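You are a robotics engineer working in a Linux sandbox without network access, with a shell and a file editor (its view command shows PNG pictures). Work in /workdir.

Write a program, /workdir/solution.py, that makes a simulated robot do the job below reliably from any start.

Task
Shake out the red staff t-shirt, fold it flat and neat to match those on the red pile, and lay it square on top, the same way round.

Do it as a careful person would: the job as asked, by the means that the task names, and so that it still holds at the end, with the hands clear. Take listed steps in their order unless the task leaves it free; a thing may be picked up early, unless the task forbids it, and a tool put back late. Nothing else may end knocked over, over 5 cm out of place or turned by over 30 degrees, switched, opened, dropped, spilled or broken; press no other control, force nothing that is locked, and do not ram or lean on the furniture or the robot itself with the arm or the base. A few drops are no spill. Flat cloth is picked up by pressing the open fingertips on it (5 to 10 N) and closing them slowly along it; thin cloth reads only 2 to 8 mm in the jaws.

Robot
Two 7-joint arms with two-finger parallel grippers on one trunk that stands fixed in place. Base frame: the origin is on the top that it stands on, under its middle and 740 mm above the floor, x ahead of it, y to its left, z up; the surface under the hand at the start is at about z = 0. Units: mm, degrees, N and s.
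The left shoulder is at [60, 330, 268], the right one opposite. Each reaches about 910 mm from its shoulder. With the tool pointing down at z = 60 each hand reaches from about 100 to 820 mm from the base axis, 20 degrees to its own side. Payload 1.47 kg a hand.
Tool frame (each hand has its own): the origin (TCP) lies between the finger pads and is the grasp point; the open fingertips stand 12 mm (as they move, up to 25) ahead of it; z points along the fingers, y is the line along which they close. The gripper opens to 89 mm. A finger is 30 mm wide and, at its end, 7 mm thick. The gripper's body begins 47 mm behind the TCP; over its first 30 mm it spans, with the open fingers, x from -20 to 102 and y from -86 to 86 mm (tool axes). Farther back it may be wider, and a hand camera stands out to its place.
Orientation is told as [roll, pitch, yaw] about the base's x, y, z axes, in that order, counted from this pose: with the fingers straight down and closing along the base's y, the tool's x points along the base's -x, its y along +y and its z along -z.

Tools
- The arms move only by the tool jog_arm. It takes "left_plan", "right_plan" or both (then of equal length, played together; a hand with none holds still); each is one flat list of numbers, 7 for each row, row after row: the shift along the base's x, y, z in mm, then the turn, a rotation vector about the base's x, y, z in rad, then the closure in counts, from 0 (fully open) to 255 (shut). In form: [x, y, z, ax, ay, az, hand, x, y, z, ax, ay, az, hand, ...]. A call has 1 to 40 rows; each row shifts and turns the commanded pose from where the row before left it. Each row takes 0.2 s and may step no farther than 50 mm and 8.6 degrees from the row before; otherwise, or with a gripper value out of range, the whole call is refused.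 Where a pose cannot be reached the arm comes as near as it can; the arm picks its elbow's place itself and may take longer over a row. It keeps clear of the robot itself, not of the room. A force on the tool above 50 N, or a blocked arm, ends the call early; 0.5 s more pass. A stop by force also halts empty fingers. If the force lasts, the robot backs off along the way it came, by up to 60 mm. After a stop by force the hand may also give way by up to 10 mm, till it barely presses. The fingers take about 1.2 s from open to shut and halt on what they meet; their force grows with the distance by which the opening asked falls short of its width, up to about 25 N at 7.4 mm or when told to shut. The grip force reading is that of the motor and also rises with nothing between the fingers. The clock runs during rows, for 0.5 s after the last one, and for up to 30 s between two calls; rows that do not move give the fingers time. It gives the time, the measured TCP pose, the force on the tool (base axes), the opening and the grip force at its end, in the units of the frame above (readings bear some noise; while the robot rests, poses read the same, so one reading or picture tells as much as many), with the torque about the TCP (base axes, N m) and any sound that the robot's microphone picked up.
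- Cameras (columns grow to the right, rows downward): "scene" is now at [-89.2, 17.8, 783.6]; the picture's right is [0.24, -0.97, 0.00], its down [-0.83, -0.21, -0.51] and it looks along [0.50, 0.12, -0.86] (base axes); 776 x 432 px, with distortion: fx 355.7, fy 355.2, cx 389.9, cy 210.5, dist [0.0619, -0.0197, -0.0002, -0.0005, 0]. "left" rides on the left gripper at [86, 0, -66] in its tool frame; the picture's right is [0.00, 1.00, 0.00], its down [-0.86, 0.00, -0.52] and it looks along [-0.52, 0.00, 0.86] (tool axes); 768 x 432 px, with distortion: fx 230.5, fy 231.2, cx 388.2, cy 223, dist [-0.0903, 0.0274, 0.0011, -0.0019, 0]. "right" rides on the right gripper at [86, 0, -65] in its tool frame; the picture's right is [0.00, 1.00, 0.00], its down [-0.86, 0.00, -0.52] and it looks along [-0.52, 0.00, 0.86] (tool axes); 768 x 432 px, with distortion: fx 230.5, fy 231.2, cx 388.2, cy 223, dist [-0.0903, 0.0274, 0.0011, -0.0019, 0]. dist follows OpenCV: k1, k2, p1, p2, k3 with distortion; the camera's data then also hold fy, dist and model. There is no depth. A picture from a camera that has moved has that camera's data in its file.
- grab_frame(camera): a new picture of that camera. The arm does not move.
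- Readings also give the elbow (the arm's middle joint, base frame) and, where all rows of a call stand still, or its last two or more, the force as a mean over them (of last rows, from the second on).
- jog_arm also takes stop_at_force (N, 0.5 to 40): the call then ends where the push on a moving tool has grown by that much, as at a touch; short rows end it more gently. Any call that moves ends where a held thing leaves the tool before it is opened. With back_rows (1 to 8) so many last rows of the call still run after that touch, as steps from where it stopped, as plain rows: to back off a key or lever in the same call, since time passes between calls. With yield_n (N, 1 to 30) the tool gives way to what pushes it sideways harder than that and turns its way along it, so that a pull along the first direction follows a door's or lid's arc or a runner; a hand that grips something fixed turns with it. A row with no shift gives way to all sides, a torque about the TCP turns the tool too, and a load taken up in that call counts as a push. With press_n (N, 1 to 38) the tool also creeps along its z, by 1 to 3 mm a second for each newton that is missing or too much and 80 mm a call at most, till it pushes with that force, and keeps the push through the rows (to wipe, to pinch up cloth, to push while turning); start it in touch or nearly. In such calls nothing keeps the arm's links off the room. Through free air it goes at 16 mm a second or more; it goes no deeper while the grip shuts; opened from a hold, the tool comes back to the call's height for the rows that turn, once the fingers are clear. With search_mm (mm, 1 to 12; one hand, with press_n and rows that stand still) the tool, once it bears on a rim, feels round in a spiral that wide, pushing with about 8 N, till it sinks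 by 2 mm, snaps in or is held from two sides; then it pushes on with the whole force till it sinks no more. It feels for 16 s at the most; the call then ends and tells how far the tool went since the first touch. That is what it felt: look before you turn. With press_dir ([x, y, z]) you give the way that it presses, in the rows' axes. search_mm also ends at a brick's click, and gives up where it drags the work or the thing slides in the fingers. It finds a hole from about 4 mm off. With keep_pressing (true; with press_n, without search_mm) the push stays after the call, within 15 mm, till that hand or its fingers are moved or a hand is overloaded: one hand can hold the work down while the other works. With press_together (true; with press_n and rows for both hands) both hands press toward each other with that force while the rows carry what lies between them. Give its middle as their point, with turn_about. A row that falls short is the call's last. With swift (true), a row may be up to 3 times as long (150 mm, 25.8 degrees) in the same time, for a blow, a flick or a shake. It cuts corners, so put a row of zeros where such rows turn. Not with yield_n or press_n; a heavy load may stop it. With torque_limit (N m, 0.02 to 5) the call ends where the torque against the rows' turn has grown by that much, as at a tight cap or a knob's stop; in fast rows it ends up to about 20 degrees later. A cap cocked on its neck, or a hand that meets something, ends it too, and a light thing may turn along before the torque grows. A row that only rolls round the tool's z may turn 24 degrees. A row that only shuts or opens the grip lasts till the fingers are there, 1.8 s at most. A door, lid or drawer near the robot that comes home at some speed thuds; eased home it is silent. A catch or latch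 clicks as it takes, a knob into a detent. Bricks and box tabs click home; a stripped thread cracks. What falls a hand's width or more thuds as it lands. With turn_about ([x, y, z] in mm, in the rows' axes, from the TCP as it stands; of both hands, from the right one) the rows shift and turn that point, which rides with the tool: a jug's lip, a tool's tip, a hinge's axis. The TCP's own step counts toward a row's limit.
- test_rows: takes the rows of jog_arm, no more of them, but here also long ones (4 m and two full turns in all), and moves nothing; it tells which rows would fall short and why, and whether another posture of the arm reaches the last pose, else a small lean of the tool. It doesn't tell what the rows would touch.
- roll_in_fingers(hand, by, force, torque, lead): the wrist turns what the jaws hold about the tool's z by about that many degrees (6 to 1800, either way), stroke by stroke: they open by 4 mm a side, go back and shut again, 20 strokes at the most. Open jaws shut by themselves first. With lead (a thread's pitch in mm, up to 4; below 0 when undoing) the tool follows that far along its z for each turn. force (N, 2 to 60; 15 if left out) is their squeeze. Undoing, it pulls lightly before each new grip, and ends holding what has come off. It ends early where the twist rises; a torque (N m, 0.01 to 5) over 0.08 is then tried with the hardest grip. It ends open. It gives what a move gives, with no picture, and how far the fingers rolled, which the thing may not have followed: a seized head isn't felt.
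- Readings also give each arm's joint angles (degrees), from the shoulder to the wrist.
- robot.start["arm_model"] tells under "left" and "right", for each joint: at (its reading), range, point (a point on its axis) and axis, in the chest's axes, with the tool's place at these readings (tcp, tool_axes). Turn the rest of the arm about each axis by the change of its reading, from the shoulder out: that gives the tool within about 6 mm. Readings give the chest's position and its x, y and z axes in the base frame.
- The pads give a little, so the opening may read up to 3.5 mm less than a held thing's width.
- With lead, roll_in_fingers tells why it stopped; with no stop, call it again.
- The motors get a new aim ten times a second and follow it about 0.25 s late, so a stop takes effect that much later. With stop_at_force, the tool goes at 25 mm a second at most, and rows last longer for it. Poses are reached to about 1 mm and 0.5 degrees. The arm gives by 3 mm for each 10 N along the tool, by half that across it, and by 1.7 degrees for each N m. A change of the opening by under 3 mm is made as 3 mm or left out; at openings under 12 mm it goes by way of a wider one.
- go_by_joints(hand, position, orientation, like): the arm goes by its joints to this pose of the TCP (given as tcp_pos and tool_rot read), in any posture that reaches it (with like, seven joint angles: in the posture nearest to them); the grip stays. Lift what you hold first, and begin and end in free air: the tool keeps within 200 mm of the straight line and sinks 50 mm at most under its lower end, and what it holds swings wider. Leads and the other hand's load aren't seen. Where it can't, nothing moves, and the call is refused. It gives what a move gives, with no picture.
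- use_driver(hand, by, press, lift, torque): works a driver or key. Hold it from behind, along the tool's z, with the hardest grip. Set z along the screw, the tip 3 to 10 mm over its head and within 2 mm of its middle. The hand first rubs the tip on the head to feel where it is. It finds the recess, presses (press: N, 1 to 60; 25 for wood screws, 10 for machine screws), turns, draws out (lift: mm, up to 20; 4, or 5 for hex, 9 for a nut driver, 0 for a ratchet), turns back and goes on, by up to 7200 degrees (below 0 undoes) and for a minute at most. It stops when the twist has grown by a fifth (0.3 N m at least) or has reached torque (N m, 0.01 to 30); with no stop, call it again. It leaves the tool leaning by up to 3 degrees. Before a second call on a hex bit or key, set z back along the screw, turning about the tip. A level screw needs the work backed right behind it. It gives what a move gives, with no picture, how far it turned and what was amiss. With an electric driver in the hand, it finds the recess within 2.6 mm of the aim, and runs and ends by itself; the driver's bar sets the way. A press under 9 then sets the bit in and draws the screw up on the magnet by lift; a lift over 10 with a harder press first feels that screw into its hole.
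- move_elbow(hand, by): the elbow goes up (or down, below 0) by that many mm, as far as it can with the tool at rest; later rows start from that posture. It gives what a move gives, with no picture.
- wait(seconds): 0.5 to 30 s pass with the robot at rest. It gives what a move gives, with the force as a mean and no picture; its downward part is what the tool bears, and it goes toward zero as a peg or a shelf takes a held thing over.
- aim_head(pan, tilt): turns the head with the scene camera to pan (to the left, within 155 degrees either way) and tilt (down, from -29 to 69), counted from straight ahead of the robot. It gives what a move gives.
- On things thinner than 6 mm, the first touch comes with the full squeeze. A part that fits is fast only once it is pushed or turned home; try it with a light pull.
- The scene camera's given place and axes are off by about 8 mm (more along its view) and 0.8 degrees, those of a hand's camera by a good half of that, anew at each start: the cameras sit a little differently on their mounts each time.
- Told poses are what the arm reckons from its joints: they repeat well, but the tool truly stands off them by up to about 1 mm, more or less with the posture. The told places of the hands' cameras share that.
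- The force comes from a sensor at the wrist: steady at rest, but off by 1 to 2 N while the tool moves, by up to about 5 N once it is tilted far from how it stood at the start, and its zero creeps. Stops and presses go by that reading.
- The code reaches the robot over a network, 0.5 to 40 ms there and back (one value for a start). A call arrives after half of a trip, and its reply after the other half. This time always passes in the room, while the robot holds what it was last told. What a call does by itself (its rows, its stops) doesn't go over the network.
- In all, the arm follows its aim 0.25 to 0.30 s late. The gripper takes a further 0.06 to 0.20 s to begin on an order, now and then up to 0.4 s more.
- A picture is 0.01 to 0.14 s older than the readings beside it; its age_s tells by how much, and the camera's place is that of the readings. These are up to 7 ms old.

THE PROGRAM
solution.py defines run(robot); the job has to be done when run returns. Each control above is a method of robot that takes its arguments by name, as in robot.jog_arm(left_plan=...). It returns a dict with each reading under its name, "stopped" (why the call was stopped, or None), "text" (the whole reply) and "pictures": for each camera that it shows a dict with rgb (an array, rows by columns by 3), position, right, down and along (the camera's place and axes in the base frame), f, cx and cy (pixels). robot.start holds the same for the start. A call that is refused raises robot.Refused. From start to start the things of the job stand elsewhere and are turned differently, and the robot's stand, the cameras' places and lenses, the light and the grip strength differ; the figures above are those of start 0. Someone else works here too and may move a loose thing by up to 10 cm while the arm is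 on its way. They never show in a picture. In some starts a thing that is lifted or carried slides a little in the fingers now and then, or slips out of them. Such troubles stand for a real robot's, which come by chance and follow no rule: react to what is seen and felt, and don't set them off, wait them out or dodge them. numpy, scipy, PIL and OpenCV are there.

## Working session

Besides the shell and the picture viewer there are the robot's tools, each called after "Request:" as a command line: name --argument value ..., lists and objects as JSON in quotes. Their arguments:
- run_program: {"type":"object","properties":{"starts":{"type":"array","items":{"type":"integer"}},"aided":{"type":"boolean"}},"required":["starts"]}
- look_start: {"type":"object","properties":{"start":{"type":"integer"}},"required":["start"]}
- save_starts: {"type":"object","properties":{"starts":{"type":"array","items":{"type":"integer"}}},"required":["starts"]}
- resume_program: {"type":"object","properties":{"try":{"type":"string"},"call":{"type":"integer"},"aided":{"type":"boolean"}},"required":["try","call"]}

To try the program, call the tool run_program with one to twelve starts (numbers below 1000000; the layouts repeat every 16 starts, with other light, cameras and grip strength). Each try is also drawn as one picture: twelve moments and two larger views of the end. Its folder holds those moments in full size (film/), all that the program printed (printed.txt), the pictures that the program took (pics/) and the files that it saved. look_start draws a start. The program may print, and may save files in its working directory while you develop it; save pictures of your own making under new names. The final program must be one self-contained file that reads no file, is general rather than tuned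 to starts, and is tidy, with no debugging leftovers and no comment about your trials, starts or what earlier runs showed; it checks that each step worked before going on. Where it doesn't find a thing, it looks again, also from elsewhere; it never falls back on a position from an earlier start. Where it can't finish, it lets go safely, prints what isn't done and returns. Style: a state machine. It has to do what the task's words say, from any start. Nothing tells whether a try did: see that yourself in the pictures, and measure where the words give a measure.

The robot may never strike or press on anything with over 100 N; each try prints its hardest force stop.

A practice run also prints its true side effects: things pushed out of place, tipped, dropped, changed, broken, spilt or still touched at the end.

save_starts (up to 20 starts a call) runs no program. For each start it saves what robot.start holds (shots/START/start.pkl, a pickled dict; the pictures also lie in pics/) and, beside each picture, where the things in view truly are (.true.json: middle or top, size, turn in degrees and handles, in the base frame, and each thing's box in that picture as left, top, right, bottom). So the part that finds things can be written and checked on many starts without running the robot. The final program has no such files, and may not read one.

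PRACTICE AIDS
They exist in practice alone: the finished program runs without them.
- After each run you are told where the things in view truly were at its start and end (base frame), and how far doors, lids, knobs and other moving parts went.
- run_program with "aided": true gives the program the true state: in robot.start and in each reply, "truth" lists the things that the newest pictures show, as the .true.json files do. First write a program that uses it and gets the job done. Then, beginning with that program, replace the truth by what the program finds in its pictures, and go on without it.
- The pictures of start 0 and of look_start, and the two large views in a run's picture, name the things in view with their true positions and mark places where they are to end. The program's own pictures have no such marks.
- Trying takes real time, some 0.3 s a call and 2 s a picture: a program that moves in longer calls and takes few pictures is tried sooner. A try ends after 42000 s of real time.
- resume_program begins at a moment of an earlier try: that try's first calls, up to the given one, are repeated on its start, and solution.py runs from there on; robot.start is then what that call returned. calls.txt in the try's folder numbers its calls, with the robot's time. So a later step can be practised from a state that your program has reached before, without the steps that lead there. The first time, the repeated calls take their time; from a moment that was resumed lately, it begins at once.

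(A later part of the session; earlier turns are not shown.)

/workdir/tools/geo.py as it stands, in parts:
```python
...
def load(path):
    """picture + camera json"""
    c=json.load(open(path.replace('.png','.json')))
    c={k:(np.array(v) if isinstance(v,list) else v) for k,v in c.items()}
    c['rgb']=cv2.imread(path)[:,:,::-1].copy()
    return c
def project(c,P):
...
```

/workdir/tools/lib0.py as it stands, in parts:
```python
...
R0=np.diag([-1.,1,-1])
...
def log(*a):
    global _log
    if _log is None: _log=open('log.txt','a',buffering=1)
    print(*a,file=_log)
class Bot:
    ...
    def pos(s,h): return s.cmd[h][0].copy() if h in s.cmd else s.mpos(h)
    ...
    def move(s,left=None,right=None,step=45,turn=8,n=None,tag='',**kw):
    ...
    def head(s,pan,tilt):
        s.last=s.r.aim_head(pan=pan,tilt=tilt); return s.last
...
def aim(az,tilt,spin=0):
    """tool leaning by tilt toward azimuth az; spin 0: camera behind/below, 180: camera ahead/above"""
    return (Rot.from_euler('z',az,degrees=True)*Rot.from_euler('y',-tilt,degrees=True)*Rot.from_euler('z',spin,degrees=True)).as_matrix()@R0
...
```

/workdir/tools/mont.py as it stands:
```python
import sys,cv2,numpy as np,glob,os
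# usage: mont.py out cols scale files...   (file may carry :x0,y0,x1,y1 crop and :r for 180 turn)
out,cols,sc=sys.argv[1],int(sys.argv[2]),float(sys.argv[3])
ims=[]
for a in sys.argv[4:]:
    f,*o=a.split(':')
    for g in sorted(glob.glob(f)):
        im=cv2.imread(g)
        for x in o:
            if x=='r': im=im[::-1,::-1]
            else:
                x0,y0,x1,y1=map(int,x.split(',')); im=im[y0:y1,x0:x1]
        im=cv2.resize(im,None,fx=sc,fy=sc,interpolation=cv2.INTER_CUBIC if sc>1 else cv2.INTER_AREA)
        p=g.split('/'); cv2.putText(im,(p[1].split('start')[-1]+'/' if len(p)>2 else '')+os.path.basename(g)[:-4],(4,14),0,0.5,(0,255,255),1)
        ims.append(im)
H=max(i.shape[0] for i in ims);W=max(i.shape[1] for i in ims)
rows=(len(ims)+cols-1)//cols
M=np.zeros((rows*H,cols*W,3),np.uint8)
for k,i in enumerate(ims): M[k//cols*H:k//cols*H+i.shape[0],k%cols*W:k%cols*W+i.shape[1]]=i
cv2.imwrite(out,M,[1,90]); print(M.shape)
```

View /workdir/viz/a.jpg

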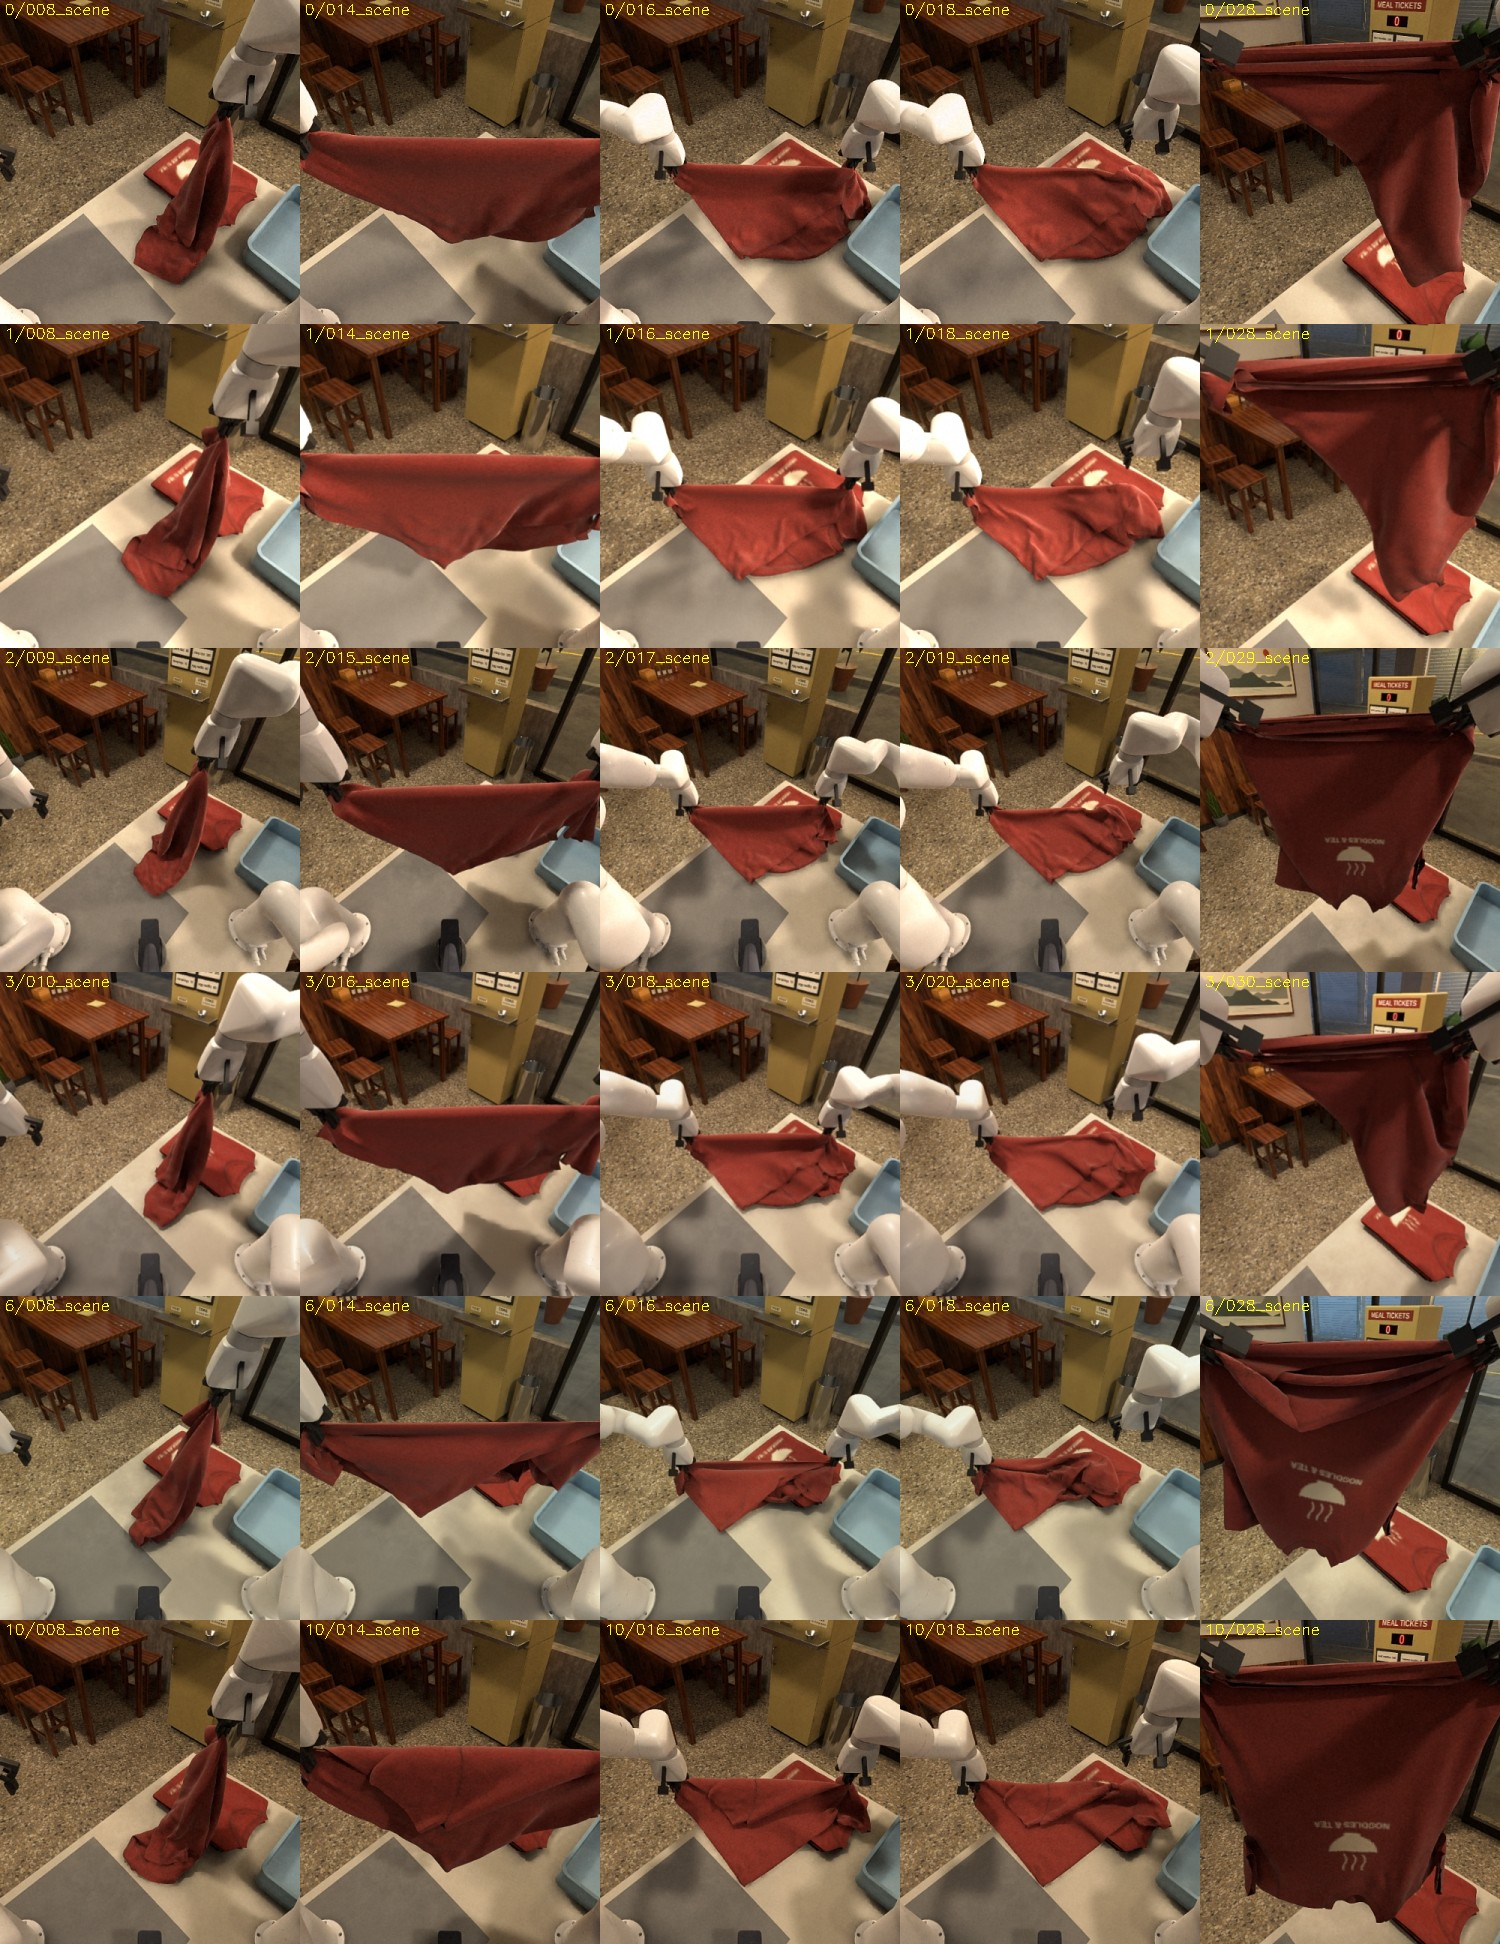

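```bash
cd /workdir
python3 - <<'EOF'
import sys; sys.path.insert(0,'tools')
from geo import *
def planeview(c,O,ex,ey,w,h,s):
    a,bb=np.meshgrid(np.arange(int(w*s))/s-w/2,np.arange(int(h*s))/s)
    uv=project(c,np.array(O)+a[...,None]*np.array(ex)+bb[...,None]*np.array(ey)).astype(np.float32)
    im=cv2.remap(c['rgb'][:,:,::-1].copy(),uv[...,0],uv[...,1],cv2.INTER_CUBIC)
    ov=im.copy()
    for k in range(0,int(max(w,h)),50):
        cv2.line(ov,(0,int(k*s)),(im.shape[1],int(k*s)),(0,255,0),1); cv2.line(ov,(int(k*s),0),(int(k*s),im.shape[0]),(0,255,0),1)
    im=cv2.addWeighted(im,.8,ov,.2,0)
    for k in range(0,int(h),100): cv2.putText(im,str(k),(2,int(k*s)+12),0,.45,(0,255,255))
    return im
c=load('runs/007_start10/pics/028_scene.png'); c['rgb']=np.clip(c['rgb']*1.7,0,255).astype(np.uint8)
a=planeview(c,[350,0,800],[0,-1,0],[0,0,-1],700,750,1.1)
c=load('runs/003_start0/pics/003_right.png')
q=np.radians(136); u=np.array([np.cos(q),np.sin(q),0]); v=np.array([-u[1],u[0],0])
b=planeview(c,np.array([538,-194,38])-v*250,-u,v,400,750,1.1)
cv2.imwrite('viz/a.jpg',np.hstack([a,b]),[1,92])
EOF
grep truth runs/007_start10/log.txt | tail -1 | cut -c1-170;  grep -A2 shake runs/007_start10/log.txt | cut -c1-120
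```

```text
  truth own [[341.0, -201.0, 742.0], [335.0, 197.0, 743.0], [347.0, 248.0, 243.0], [360.0, -222.0, 232.0]] neck [365.0, -14.0, 158.0] top 768.0 open 0.1 corners [[321.0, 
[shake] t=43.5 real=844 stop=None
    l [326.6, 213.6, 757.0] [-53.0, -15.8, 76.9] F [-0.8, -13.1, 1.0] w 5.1 gf 28.0 q [22.9, -33.2, 9.9, 75.9, -20.4, 87
    r [327.3, -212.4, 756.9] [53.2, -16.3, -76.8] F [-0.4, 12.7, 0.1] w 4.5 gf 27.5 q [81.6, -30.8, -4.0, 72.7, -58.3, 1
```

View /workdir/viz/a.jpg

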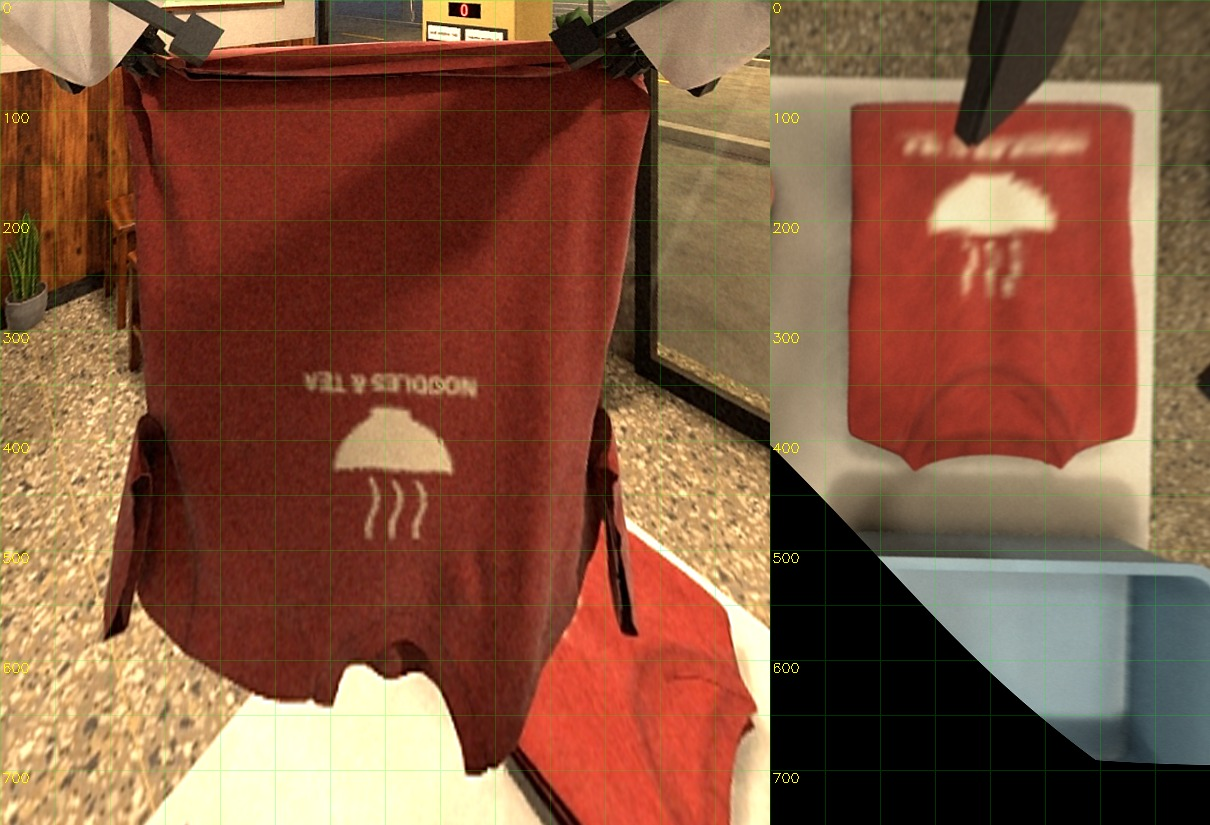

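```bash
cd /workdir
cat >> tools/lib0.py <<'EOF'
def V(*a): return np.array(a,float)
def dirv(a): return V(np.cos(np.radians(a)),np.sin(np.radians(a)),0)
def pitch(t,yaw,az=0): return (Rot.from_rotvec(-np.radians(t)*dirv(az+90))*Rot.from_euler('z',yaw,degrees=True)).as_matrix()@R0
SH={'left':V(60,330,268),'right':V(60,-330,268)}
def lean(h,p,yaw,least=0,far=605):
    d=np.array(p,float)-SH[h]; az=np.degrees(np.arctan2(d[1],d[0])); r=np.hypot(d[0],d[1])
    for t in np.arange(least,100,1.0):
        s,c=np.sin(np.radians(t)),np.cos(np.radians(t))
        if np.hypot(r-247*s-76*c,d[2]+247*c-76*s)<far: break
    return pitch(t,yaw,az)
def redmask(rgb):
    f=rgb.astype(np.float32)+4
    import cv2
    f=cv2.GaussianBlur(f,(0,0),0.8)
    r,g,b=f[...,0],f[...,1],f[...,2]
    return (r>1.6*g)&((g-b)<0.2*(r-b))
EOF
cat > solution.py <<'EOF'
import sys,os
sys.path.insert(0,'/workdir/tools')
from lib0 import *
from geo import project
H=('left','right'); SG={'left':1,'right':-1}
def pinch(b,pts,opening=120,z=24):
    b.move(**{h:[(V(*p[:2],z+60),pitch(0,y),opening),(V(*p[:2],z+2),None,None)] for h,(p,y) in pts.items()},tag='pinch down')
    for h in pts: b.pic(h)
    b.move(**{h:[(None,None,None),(None,None,255)] for h in pts},n=[4,1],press_n=6,tag='pinch')
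def both(b,f,keys,**kw): return b.move(**{h:[f(h,SG[h],k) for k in keys] for h in H},**kw)
def edge(pic,y):
    xs=np.arange(130,450.); uv=project(pic,np.stack([xs,xs*0+y,xs*0+5],-1)).round().astype(int)
    m=redmask(pic['rgb'])[uv[:,1].clip(0,431),uv[:,0]]
    ok=np.convolve(m,np.ones(15),'valid')>=15
    return xs[np.argmax(ok)]
def run(robot):
    print(time.strftime('%X'))
    b=Bot(robot)
    pile=[t for t in robot.grab_frame(camera='scene')['truth'] if t['name'].startswith('fold')]
    X1=b.last['right_width']>3.5
    pc=V(503,-229,0) if X1 else V(538,-265,0)
    both(b,lambda h,s,k:(V(k[0],k[1]+s*205,k[2]),pitch(k[3],70*s)),[(200,-30,690,45),(230,-30,620,35),(560,-60,350,20),(500,-60,130,0)],tag='lay top')
    both(b,lambda h,s,k:(k[0] and V(480,-60+s*260,280),None,k[1]),[(None,80),(1,0)],tag='let go')
    b.head(0,62); pic=b.pic('scene'); yc=b.T['neck'][1]
    P={h:V(edge(pic,yc+SG[h]*128)+22,yc+SG[h]*128,0) for h in H}; log(P)
    pinch(b,{h:(P[h],0) for h in H})
    if X1:
        both(b,lambda h,s,k:(V(k[0],yc+s*k[1],k[2]),k[3](s)),[(300,118,300,lambda s:pitch(20,30*s,-90*s)),(350,108,720,lambda s:aim(-80*s,80,179*s))],tag='hang in')
        b.head(0,35); b.pic('scene')
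        both(b,lambda h,s,k:(V(380,yc+s*112,720),lean(h,V(380,yc+s*112,720),90*s)),[0],tag='hang fw'); b.pic('scene')
        half,Lh,yaw=112,607,90
    else:
        for h in H:
            s=SG[h]; p=b.pos(h); o='left' if h=='right' else 'right'; po=b.pos(o)
            b.move(**{h:[(p+[30,0,200],),(p+[30,-s*190,200],),(p+[20,-s*160,110],),(p+[0,-s*50,45],),(p+[0,-s*10,25],)],
                      o:[(po+[0,-s*110,30],),(po+[0,-s*190,60],),(po+[0,-s*160,60],),(po+[0,-s*50,40],),(po+[0,-s*10,25],)] if h=='left' else [(po,)]*5},tag='tuck '+h) if h=='left' else \
            b.move(right=[(p+[30,20,180],),(p+[30,90,130],),(p+[10,70,60],),(p+[0,0,25],)],tag='tuck right')
            b.pic('scene')
        both(b,lambda h,s,k:(b.pos(h)+[0,s*k[0],k[1]],None,k[2]),[(0,0,120),(100,200,120)],tag='let go')
        pic=b.pic('scene'); yc=b.T['neck'][1]
        P={h:V(edge(pic,yc+SG[h]*90)+15,yc+SG[h]*90,0) for h in H}; log(P)
        b.move(left=(V(250,yc+160,150),pitch(0,-50)),right=(V(250,yc-160,150),pitch(0,50)),tag='turn')
        pinch(b,{h:(P[h],-60*SG[h]) for h in H},z=28)
        both(b,lambda h,s,k:(V(k[0],yc+s*90,k[1]),lean(h,V(k[0],yc+s*90,k[1]),-k[2]*s)),[(300,300,60),(380,720,45)],tag='hang')
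        b.head(0,35); b.pic('scene')
        half,Lh,yaw=90,625,-45
    ev=dirv(226); eu=dirv(136); c=pc+10*ev
    def at(h,s,k):
        p=c+ev*k[0]+eu*s*half+[0,0,39+k[1]]; return (p,lean(h,p,(45 if X1 else 20)+yaw*s))
    b.head(-25,45)
    both(b,at,[(150,Lh+50)],tag='over pile'); b.pic('scene')
    both(b,at,[(150,Lh),(0,Lh-130)],tag='lay1'); b.pic('scene')
    both(b,at,[(-167,Lh-290)],tag='lay2'); b.pic('scene')
    both(b,at,[(-40,Lh-400),(114,45)],tag='lay3'); b.pic('scene')
    both(b,lambda h,s,k:(b.pos(h)+V(0,0,k[0])+eu*s*k[0]*.5,None,k[1]),[(0,150),(200,150)],tag='let go')
    b.pic('scene'); b.pic('right'); b.pic('left')
    print(time.strftime('%X'))
EOF
```

```text
(no output)
```

Request:
resume_program --try "007_start10" --call 24 --aided true

```text
start 10: the program ran to its end; ended at 85 s after 27 calls; force stops 0; side effects: none; picture: runs/008_start10/film.png
truly, at the start (base frame, mm): red staff t-shirt middle [352.0, 38.0, 46.0], its own corners (two of the hem, then the upper outer ends) [[388.0, -63.0, 2.0], [379.0, -27.0, 1.0], [447.0, -5.0, 30.0], [436.0, -14.0, 4.0]], the middle of its top edge [328.0, 96.0, 79.0], 12% lying open; folded staff t-shirt middle [503.0, -229.0, 29.0], turned 136.0 degrees; folded staff t-shirt middle [502.0, -236.0, 9.0], turned 134.0 degrees; laundry basket middle [251.0, -499.0, 45.0], turned 135.0 degrees
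truly, at the end (base frame, mm): red staff t-shirt middle [513.0, -258.0, 42.0], its own corners (two of the hem, then the upper outer ends) [[546.0, -465.0, -62.0], [315.0, -274.0, 40.0], [414.0, -47.0, 22.0], [628.0, -285.0, 61.0]], the middle of its top edge [427.0, -291.0, 45.0], 34% lying open; folded staff t-shirt middle [503.0, -229.0, 29.0], turned 136.0 degrees; folded staff t-shirt middle [502.0, -236.0, 9.0], turned 134.0 degrees; laundry basket middle [251.0, -499.0, 45.0], turned 135.0 degrees
03:27:55
03:43:56
```

Request:
resume_program --try "007_start2" --call 24 --aided true

```text
start 2: the program ran to its end; ended at 94 s after 36 calls; force stops 1, the hardest at 50 N; side effects: none; picture: runs/009_start2/film.png
truly, at the start (base frame, mm): red staff t-shirt middle [337.0, 5.0, 46.0], its own corners (two of the hem, then the upper outer ends) [[350.0, -101.0, 2.0], [349.0, -64.0, 1.0], [420.0, -58.0, 30.0], [408.0, -65.0, 4.0]], the middle of its top edge [327.0, 66.0, 80.0], 12% lying open; folded staff t-shirt middle [538.0, -265.0, 29.0], turned 136.0 degrees; folded staff t-shirt middle [537.0, -272.0, 9.0], turned 134.0 degrees
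truly, at the end (base frame, mm): red staff t-shirt middle [379.0, -169.0, 33.0], its own corners (two of the hem, then the upper outer ends) [[531.0, -237.0, 60.0], [340.0, -82.0, 36.0], [308.0, -244.0, 28.0], [319.0, -265.0, 24.0]], the middle of its top edge [206.0, -249.0, 2.0], 29% lying open
04:02:42
SHORT tuck left left 134 2 stopped in row 6 (left hand): the force on the tool passed its limit at 50 N (the readings
SHORT tuck left right 68 2 stopped in row 6 (left hand): the force on the tool passed its limit at 50 N (the readings
SHORT turn right 17 6 None
SHORT pinch down left 104 6 None
SHORT pinch down right 156 10 None
SHORT hang left 86 12 None
SHORT hang right 95 10 None
SHORT over pile left 148 38 None
SHORT over pile right 187 27 None
SHORT lay1 left 157 22 None
SHORT lay1 right 251 20 None
SHORT lay2 left 340 39 None
SHORT lay2 right 415 19 None
SHORT lay3 left 444 37 None
SHORT lay3 right 467 26 None
SHORT let go left 181 0 None
SHORT let go right 224 0 None
04:09:10
```

```bash
cd /workdir
cat > tools/lg.sh <<'EOF'
#!/bin/bash
grep -v "pic \|^SHORT" $1/log.txt | sed 's/ corners .*//; s/\.[0-9]\([],]\)/\1/g; s/ real=[0-9]*//; s/ stop=None//' | cut -c1-${2:-150}
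EOF
chmod +x tools/lg.sh; tools/lg.sh runs/008_start10 | sed 's/ q \[.*//' | tail -62; python3 tools/mont.py viz/a.jpg 4 0.85 'runs/008_start10/pics/*_scene.png:150,0,630,432'; ls runs/008_start10/pics/*png | xargs -n1 basename | tr '\n' ' '
```

```text
[lay top] t=48.5
    l [503, 146, 133] [-0, -0, 70] F [0, -8, 0] w 5.1 gf 28.2
    r [503, -269, 133] [0, -0, -70] F [-0, 8, 0] w 4.5 gf 28.1
[let go] t=51.5
    l [482, 208, 279] [0, -1, 70] F [0, -0, -0] w 89.0 gf 0.1
    r [482, -328, 280] [-0, -0, -71] F [0, 0, 0] w 89.0 gf 0.1
  truth own [[514, -258, 87], [499, 161, 3], [382, 206, 1], [277, -265, 28]] neck [209, -47, 2] top 90.0 open 0.5
{'left': array([250.,  81.,   0.]), 'right': array([ 232., -175.,    0.])}
[pinch down] t=55.7
    l [251, 88, 26] [0, -0, 0] F [-0, 0, 4] w 46.7 gf 0.3
    r [233, -182, 26] [-0, -0, -0] F [-0, 0, 4] w 47.4 gf 0.5
  truth own [[514, -258, 87], [499, 161, 3], [382, 206, 1], [277, -266, 27]] neck [209, -46, 2] top 90.0 open 0.5
  truth own [[514, -258, 87], [499, 161, 3], [382, 206, 1], [277, -266, 27]] neck [209, -46, 2] top 90.0 open 0.5
[pinch] t=62.1
    l [252, 87, 28] [0, -1, -0] F [-0, -2, 4] w 2.9 gf 6.8
    r [233, -181, 27] [-0, -1, -0] F [0, 0, 6] w 4.5 gf 6.3
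[hang in] t=66.3
    l [349, 63, 717] [-2, 80, 96] F [-2, -1, 0] w 2.9 gf 6.0
    r [350, -156, 719] [4, 80, -95] F [-0, -0, 0] w 3.8 gf 6.7
  truth own [[337, -163, 97], [283, 59, 74], [334, 55, 503], [383, -108, 537]] neck [317, -16, 673] top 743.0 open 0.08
[hang fw] t=70.1
    l [379, 66, 717] [-37, 27, 81] F [-0, -0, 1] w 2.9 gf 6.5
    r [380, -159, 719] [38, 18, -83] F [-0, 0, -0] w 3.8 gf 6.4
  truth own [[439, -264, 108], [444, 121, 73], [385, 105, 493], [422, -146, 510]] neck [361, -29, 659] top 719.0 open 0.11
[over pile] t=74.3
    l [311, -262, 694] [41, 57, 158] F [-1, -1, 1] w 2.9 gf 6.2
    r [472, -423, 694] [24, -32, -52] F [-0, 0, 0] w 3.8 gf 6.2
  truth own [[556, -495, 104], [322, -268, 46], [300, -270, 471], [511, -447, 505]] neck [385, -372, 660] top 702.0 open 0.1
[lay1] t=77.2
    l [414, -157, 513] [5, 28, 136] F [0, -0, 0] w 2.9 gf 6.4
    r [575, -316, 515] [10, -10, -46] F [-0, 0, 0] w 3.8 gf 6.1
  truth own [[560, -463, -59], [315, -273, 40], [390, -127, 285], [607, -334, 308]] neck [469, -256, 462] top 510.0 open 0.21
[lay2] t=79.7
    l [530, -37, 353] [-0, 4, 135] F [1, -1, -0] w 2.9 gf 6.4
    r [692, -196, 355] [11, -6, -45] F [-1, 0, 0] w 3.8 gf 5.9
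  truth own [[548, -463, -62], [315, -273, 40], [478, -11, 124], [711, -229, 148]] neck [589, -126, 304] top 350.0 open 0.39
[lay3] t=82.0
    l [334, -240, 83] [0, 0, 135] F [1, 0, 1] w 2.9 gf 6.2
    r [497, -398, 84] [0, 0, -45] F [-0, 1, 1] w 3.8 gf 6.9
  truth own [[546, -465, -62], [314, -274, 40], [412, -46, 25], [627, -286, 61]] neck [426, -291, 44] top 78.0 open 0.34
[let go] t=85.1
    l [262, -169, 281] [0, 0, 135] F [0, 0, -0] w 36.8 gf 0.0
    r [569, -466, 281] [-0, 0, -45] F [-0, 0, 0] w 35.8 gf 0.0
  truth own [[546, -465, -62], [315, -274, 40], [414, -47, 22], [628, -285, 61]] neck [427, -291, 45] top 79.0 open 0.34
  truth own [[546, -465, -62], [315, -274, 40], [414, -47, 22], [628, -285, 61]] neck [427, -291, 45] top 79.0 open 0.34
  truth own [[546, -465, -62], [315, -274, 40], [414, -47, 22], [628, -285, 61]] neck [427, -291, 45] top 79.0 open 0.34
(1101, 1632, 3)
031_scene.png 032_scene.png 037_scene.png 039_left.png 040_right.png 046_scene.png 048_scene.png 051_scene.png 053_scene.png 055_scene.png 057_scene.png 059_scene.png 060_right.png 061_left.png 
```

View /workdir/viz/a.jpg

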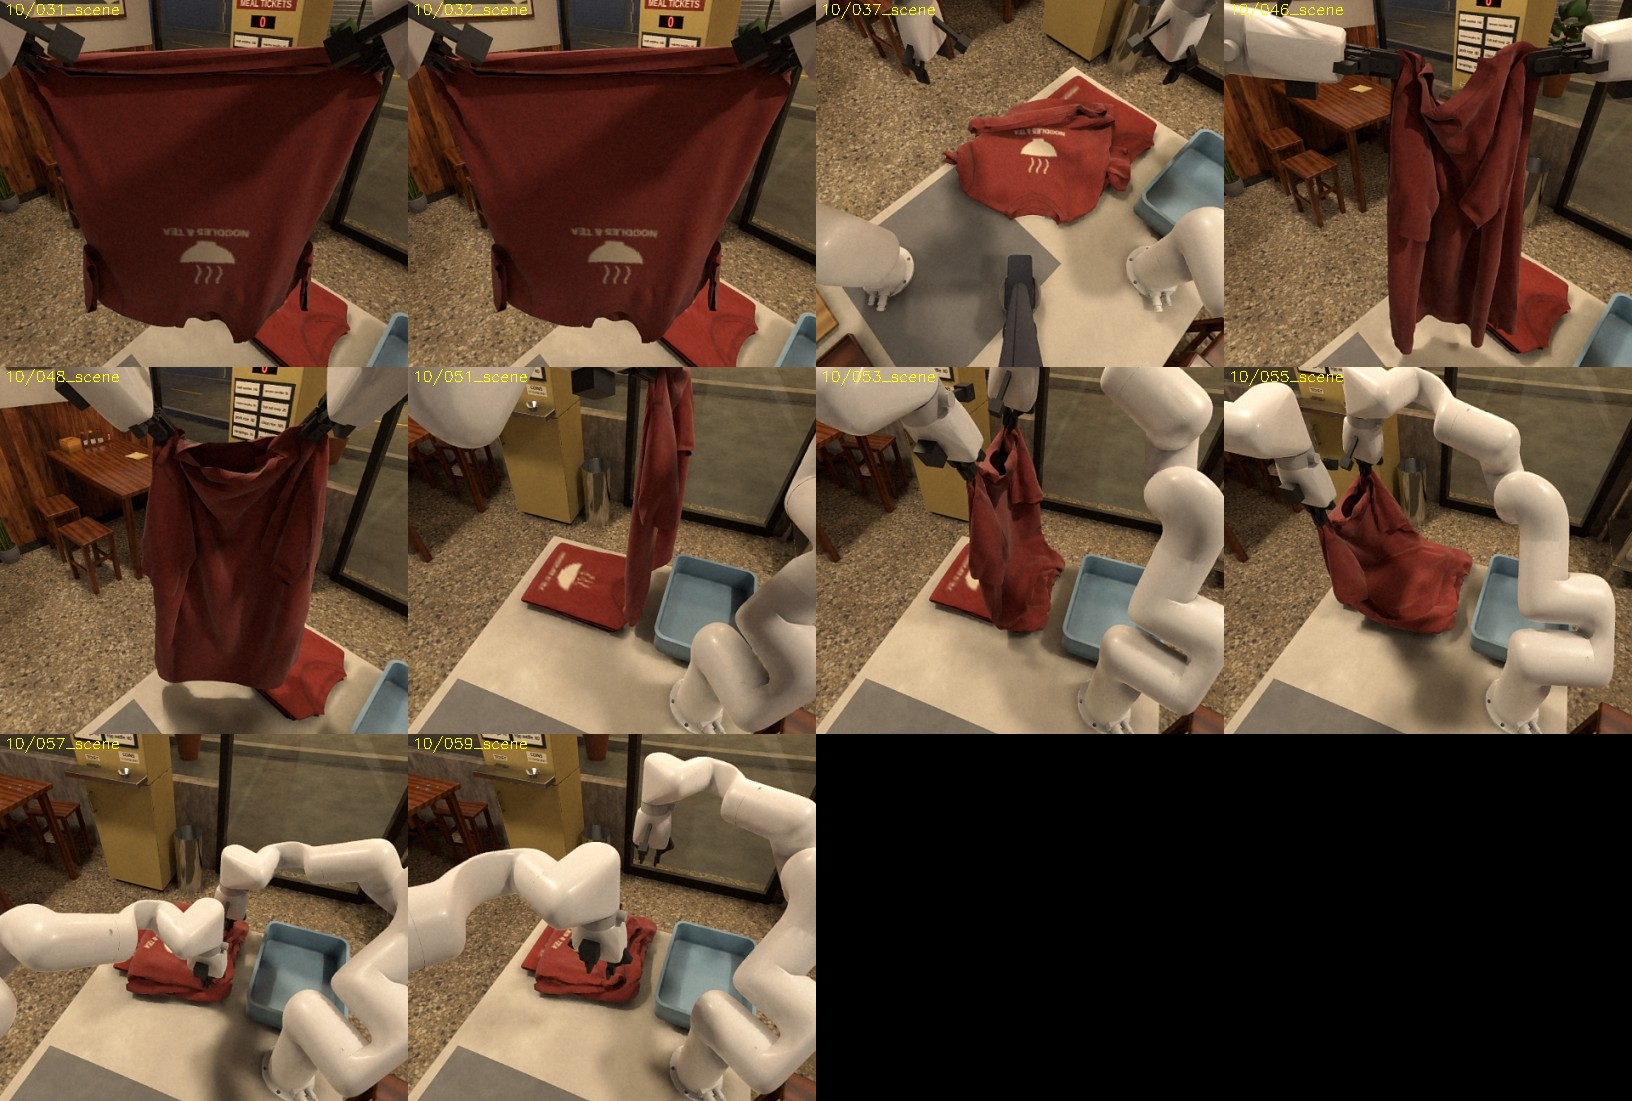

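```bash
cd /workdir; ls; ls runs; cat tools/lib0.py
```

```text
pics
runs
shots
solution.py
start0
tools
viz
002_start1
003_start0
004_start0
005_start0
005_start5
005_start8
006_start0
006_start1
006_start3
007_start0
007_start1
007_start10
007_start2
007_start3
007_start6
008_start10
009_start2
import numpy as np, json, time
from scipy.spatial.transform import Rotation as Rot
R0=np.diag([-1.,1,-1])
def rpy2R(r): return Rot.from_euler('xyz',r,degrees=True).as_matrix()@R0
def R2rpy(R): return Rot.from_matrix(R@R0.T).as_euler('xyz',degrees=True)
_log=None
def log(*a):
    global _log
    if _log is None: _log=open('log.txt','a',buffering=1)
    print(*a,file=_log)
class Bot:
    def __init__(s,robot):
        s.r=robot; s.last=robot.start; s.t0=time.time()
        s.grip={h:(0 if robot.start[h+'_width']>60 else 255) for h in('left','right')}
        s.cmd={}
    def mpos(s,h): return np.array(s.last[h+'_tcp_pos'],float)
    def mR(s,h): return rpy2R(s.last[h+'_tool_rot'])
    def pos(s,h): return s.cmd[h][0].copy() if h in s.cmd else s.mpos(h)
    def R(s,h): return s.cmd[h][1].copy() if h in s.cmd else s.mR(h)
    def rep(s,tag=''):
        l=s.last
        log(f"[{tag}] t={l['time']} real={time.time()-s.t0:.0f} stop={l['stopped']}")
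        for h in('left','right'):
            log('   ',h[0],l[h+'_tcp_pos'],l[h+'_tool_rot'],'F',l[h+'_force'],'w',l[h+'_width'],'gf',l[h+'_gripper_force'],'q',l[h+'_joint angles'])
    def truth(s,d=None):
        t=(d or s.last).get('truth')
        if not t: return None
        if isinstance(t,dict): t=t.get('things',t)
        for x in t:
            if x['name'].startswith('red'): return x
    def rows(s,h,wps,n):
        p,R=s.pos(h),s.R(h); g=s.grip[h]; out=[]
        for (q,r,c),k in zip(wps,n):
            q=p if q is None else np.array(q,float)
            R2=R if r is None else (rpy2R(r) if np.ndim(r)==1 else r)
            c=g if c is None else c
            rv=Rot.from_matrix(R2@R.T).as_rotvec()
            for i in range(k):
                out.append(list((q-p)/k)+list(rv/k)+[int(round(g+(c-g)*(i+1)/k))])
            p,R,g=q,R2,c
        s.cmd[h]=(p,R)
        return out,g
    def counts(s,h,wps,step,turn):
        p,R=s.pos(h),s.R(h); n=[]
        for q,r,c in wps:
            q=p if q is None else np.array(q,float)
            R2=R if r is None else (rpy2R(r) if np.ndim(r)==1 else r)
            a=np.degrees(Rot.from_matrix(R2@R.T).magnitude())
            n.append(max(1,int(np.ceil(np.linalg.norm(q-p)/step)),int(np.ceil(a/turn)))); p,R=q,R2
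        return n
    def move(s,left=None,right=None,step=45,turn=8,n=None,tag='',**kw):
        W={h:w for h,w in(('left',left),('right',right)) if w is not None}
        W={h:([w] if isinstance(w,tuple) else w) for h,w in W.items()}
        W={h:[tuple(x)+(None,)*(3-len(x)) for x in w] for h,w in W.items()}
        cn=np.max([s.counts(h,w,step,turn) for h,w in W.items()],0)
        if n is not None: cn=np.maximum(cn,n)
        RR={}
        for h,w in W.items(): RR[h],s.grip[h]=s.rows(h,w,cn)
        N=int(sum(cn))
        for i in range(0,N,40):
            s.last=s.r.jog_arm(**{h+'_plan':[float(x) for row in RR[h][i:i+40] for x in row] for h in RR},**kw)
            if s.last['stopped']: break
        for h in W:
            e=np.linalg.norm(s.mpos(h)-s.pos(h)); a=np.degrees(Rot.from_matrix(s.mR(h)@s.R(h).T).magnitude())
            if (e>15 or a>4) and not kw: print('SHORT',tag,h,round(e),round(a),str(s.last['stopped'])[:90]); log('SHORT',s.last['text'].splitlines()[-1])
            if s.last['stopped'] or 'press_n' in kw or np.linalg.norm(s.mpos(h)-s.pos(h))>15: s.cmd.pop(h)
        s.rep(tag)
        return s.last
    def pic(s,c):
        d=s.r.grab_frame(camera=c)
        t=s.truth(d)
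        s.T=t
        if t: log('  truth own',t['own_corners'],'neck',t.get('neck'),'top',t['top_z'],'open',t['lies_open'],'corners',t['corners'])
        log('  pic',c)
        return d['pictures'][c]
    def head(s,pan,tilt):
        s.last=s.r.aim_head(pan=pan,tilt=tilt); return s.last
def frame(z,x=None,y=None):
    z=np.array(z,float); z/=np.linalg.norm(z)
    if x is not None:
        x=np.array(x,float); x=x-z*(x@z); x/=np.linalg.norm(x); y=np.cross(z,x)
    else:
        y=np.array(y,float); y=y-z*(y@z); y/=np.linalg.norm(y); x=np.cross(y,z)
    return np.stack([x,y,z],1)
def aim(az,tilt,spin=0):
    """tool leaning by tilt toward azimuth az; spin 0: camera behind/below, 180: camera ahead/above"""
    return (Rot.from_euler('z',az,degrees=True)*Rot.from_euler('y',-tilt,degrees=True)*Rot.from_euler('z',spin,degrees=True)).as_matrix()@R0
def which(robot):
    import pickle
    for i in range(16):
        d=pickle.load(open(f'/workdir/shots/{i}/start.pkl','rb'))
        if np.linalg.norm(np.subtract(d['left_tcp_pos'],robot.start['left_tcp_pos']))<2 and np.linalg.norm(np.subtract(d['right_tcp_pos'],robot.start['right_tcp_pos']))<2: return i
def V(*a): return np.array(a,float)
def dirv(a): return V(np.cos(np.radians(a)),np.sin(np.radians(a)),0)
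def pitch(t,yaw,az=0): return (Rot.from_rotvec(-np.radians(t)*dirv(az+90))*Rot.from_euler('z',yaw,degrees=True)).as_matrix()@R0
SH={'left':V(60,330,268),'right':V(60,-330,268)}
def lean(h,p,yaw,least=0,far=605):
    d=np.array(p,float)-SH[h]; az=np.degrees(np.arctan2(d[1],d[0])); r=np.hypot(d[0],d[1])
    for t in np.arange(least,100,1.0):
        s,c=np.sin(np.radians(t)),np.cos(np.radians(t))
        if np.hypot(r-247*s-76*c,d[2]+247*c-76*s)<far: break
    return pitch(t,yaw,az)
def redmask(rgb):
    f=rgb.astype(np.float32)+4
    import cv2
    f=cv2.GaussianBlur(f,(0,0),0.8)
    r,g,b=f[...,0],f[...,1],f[...,2]
    return (r>1.6*g)&((g-b)<0.2*(r-b))
```

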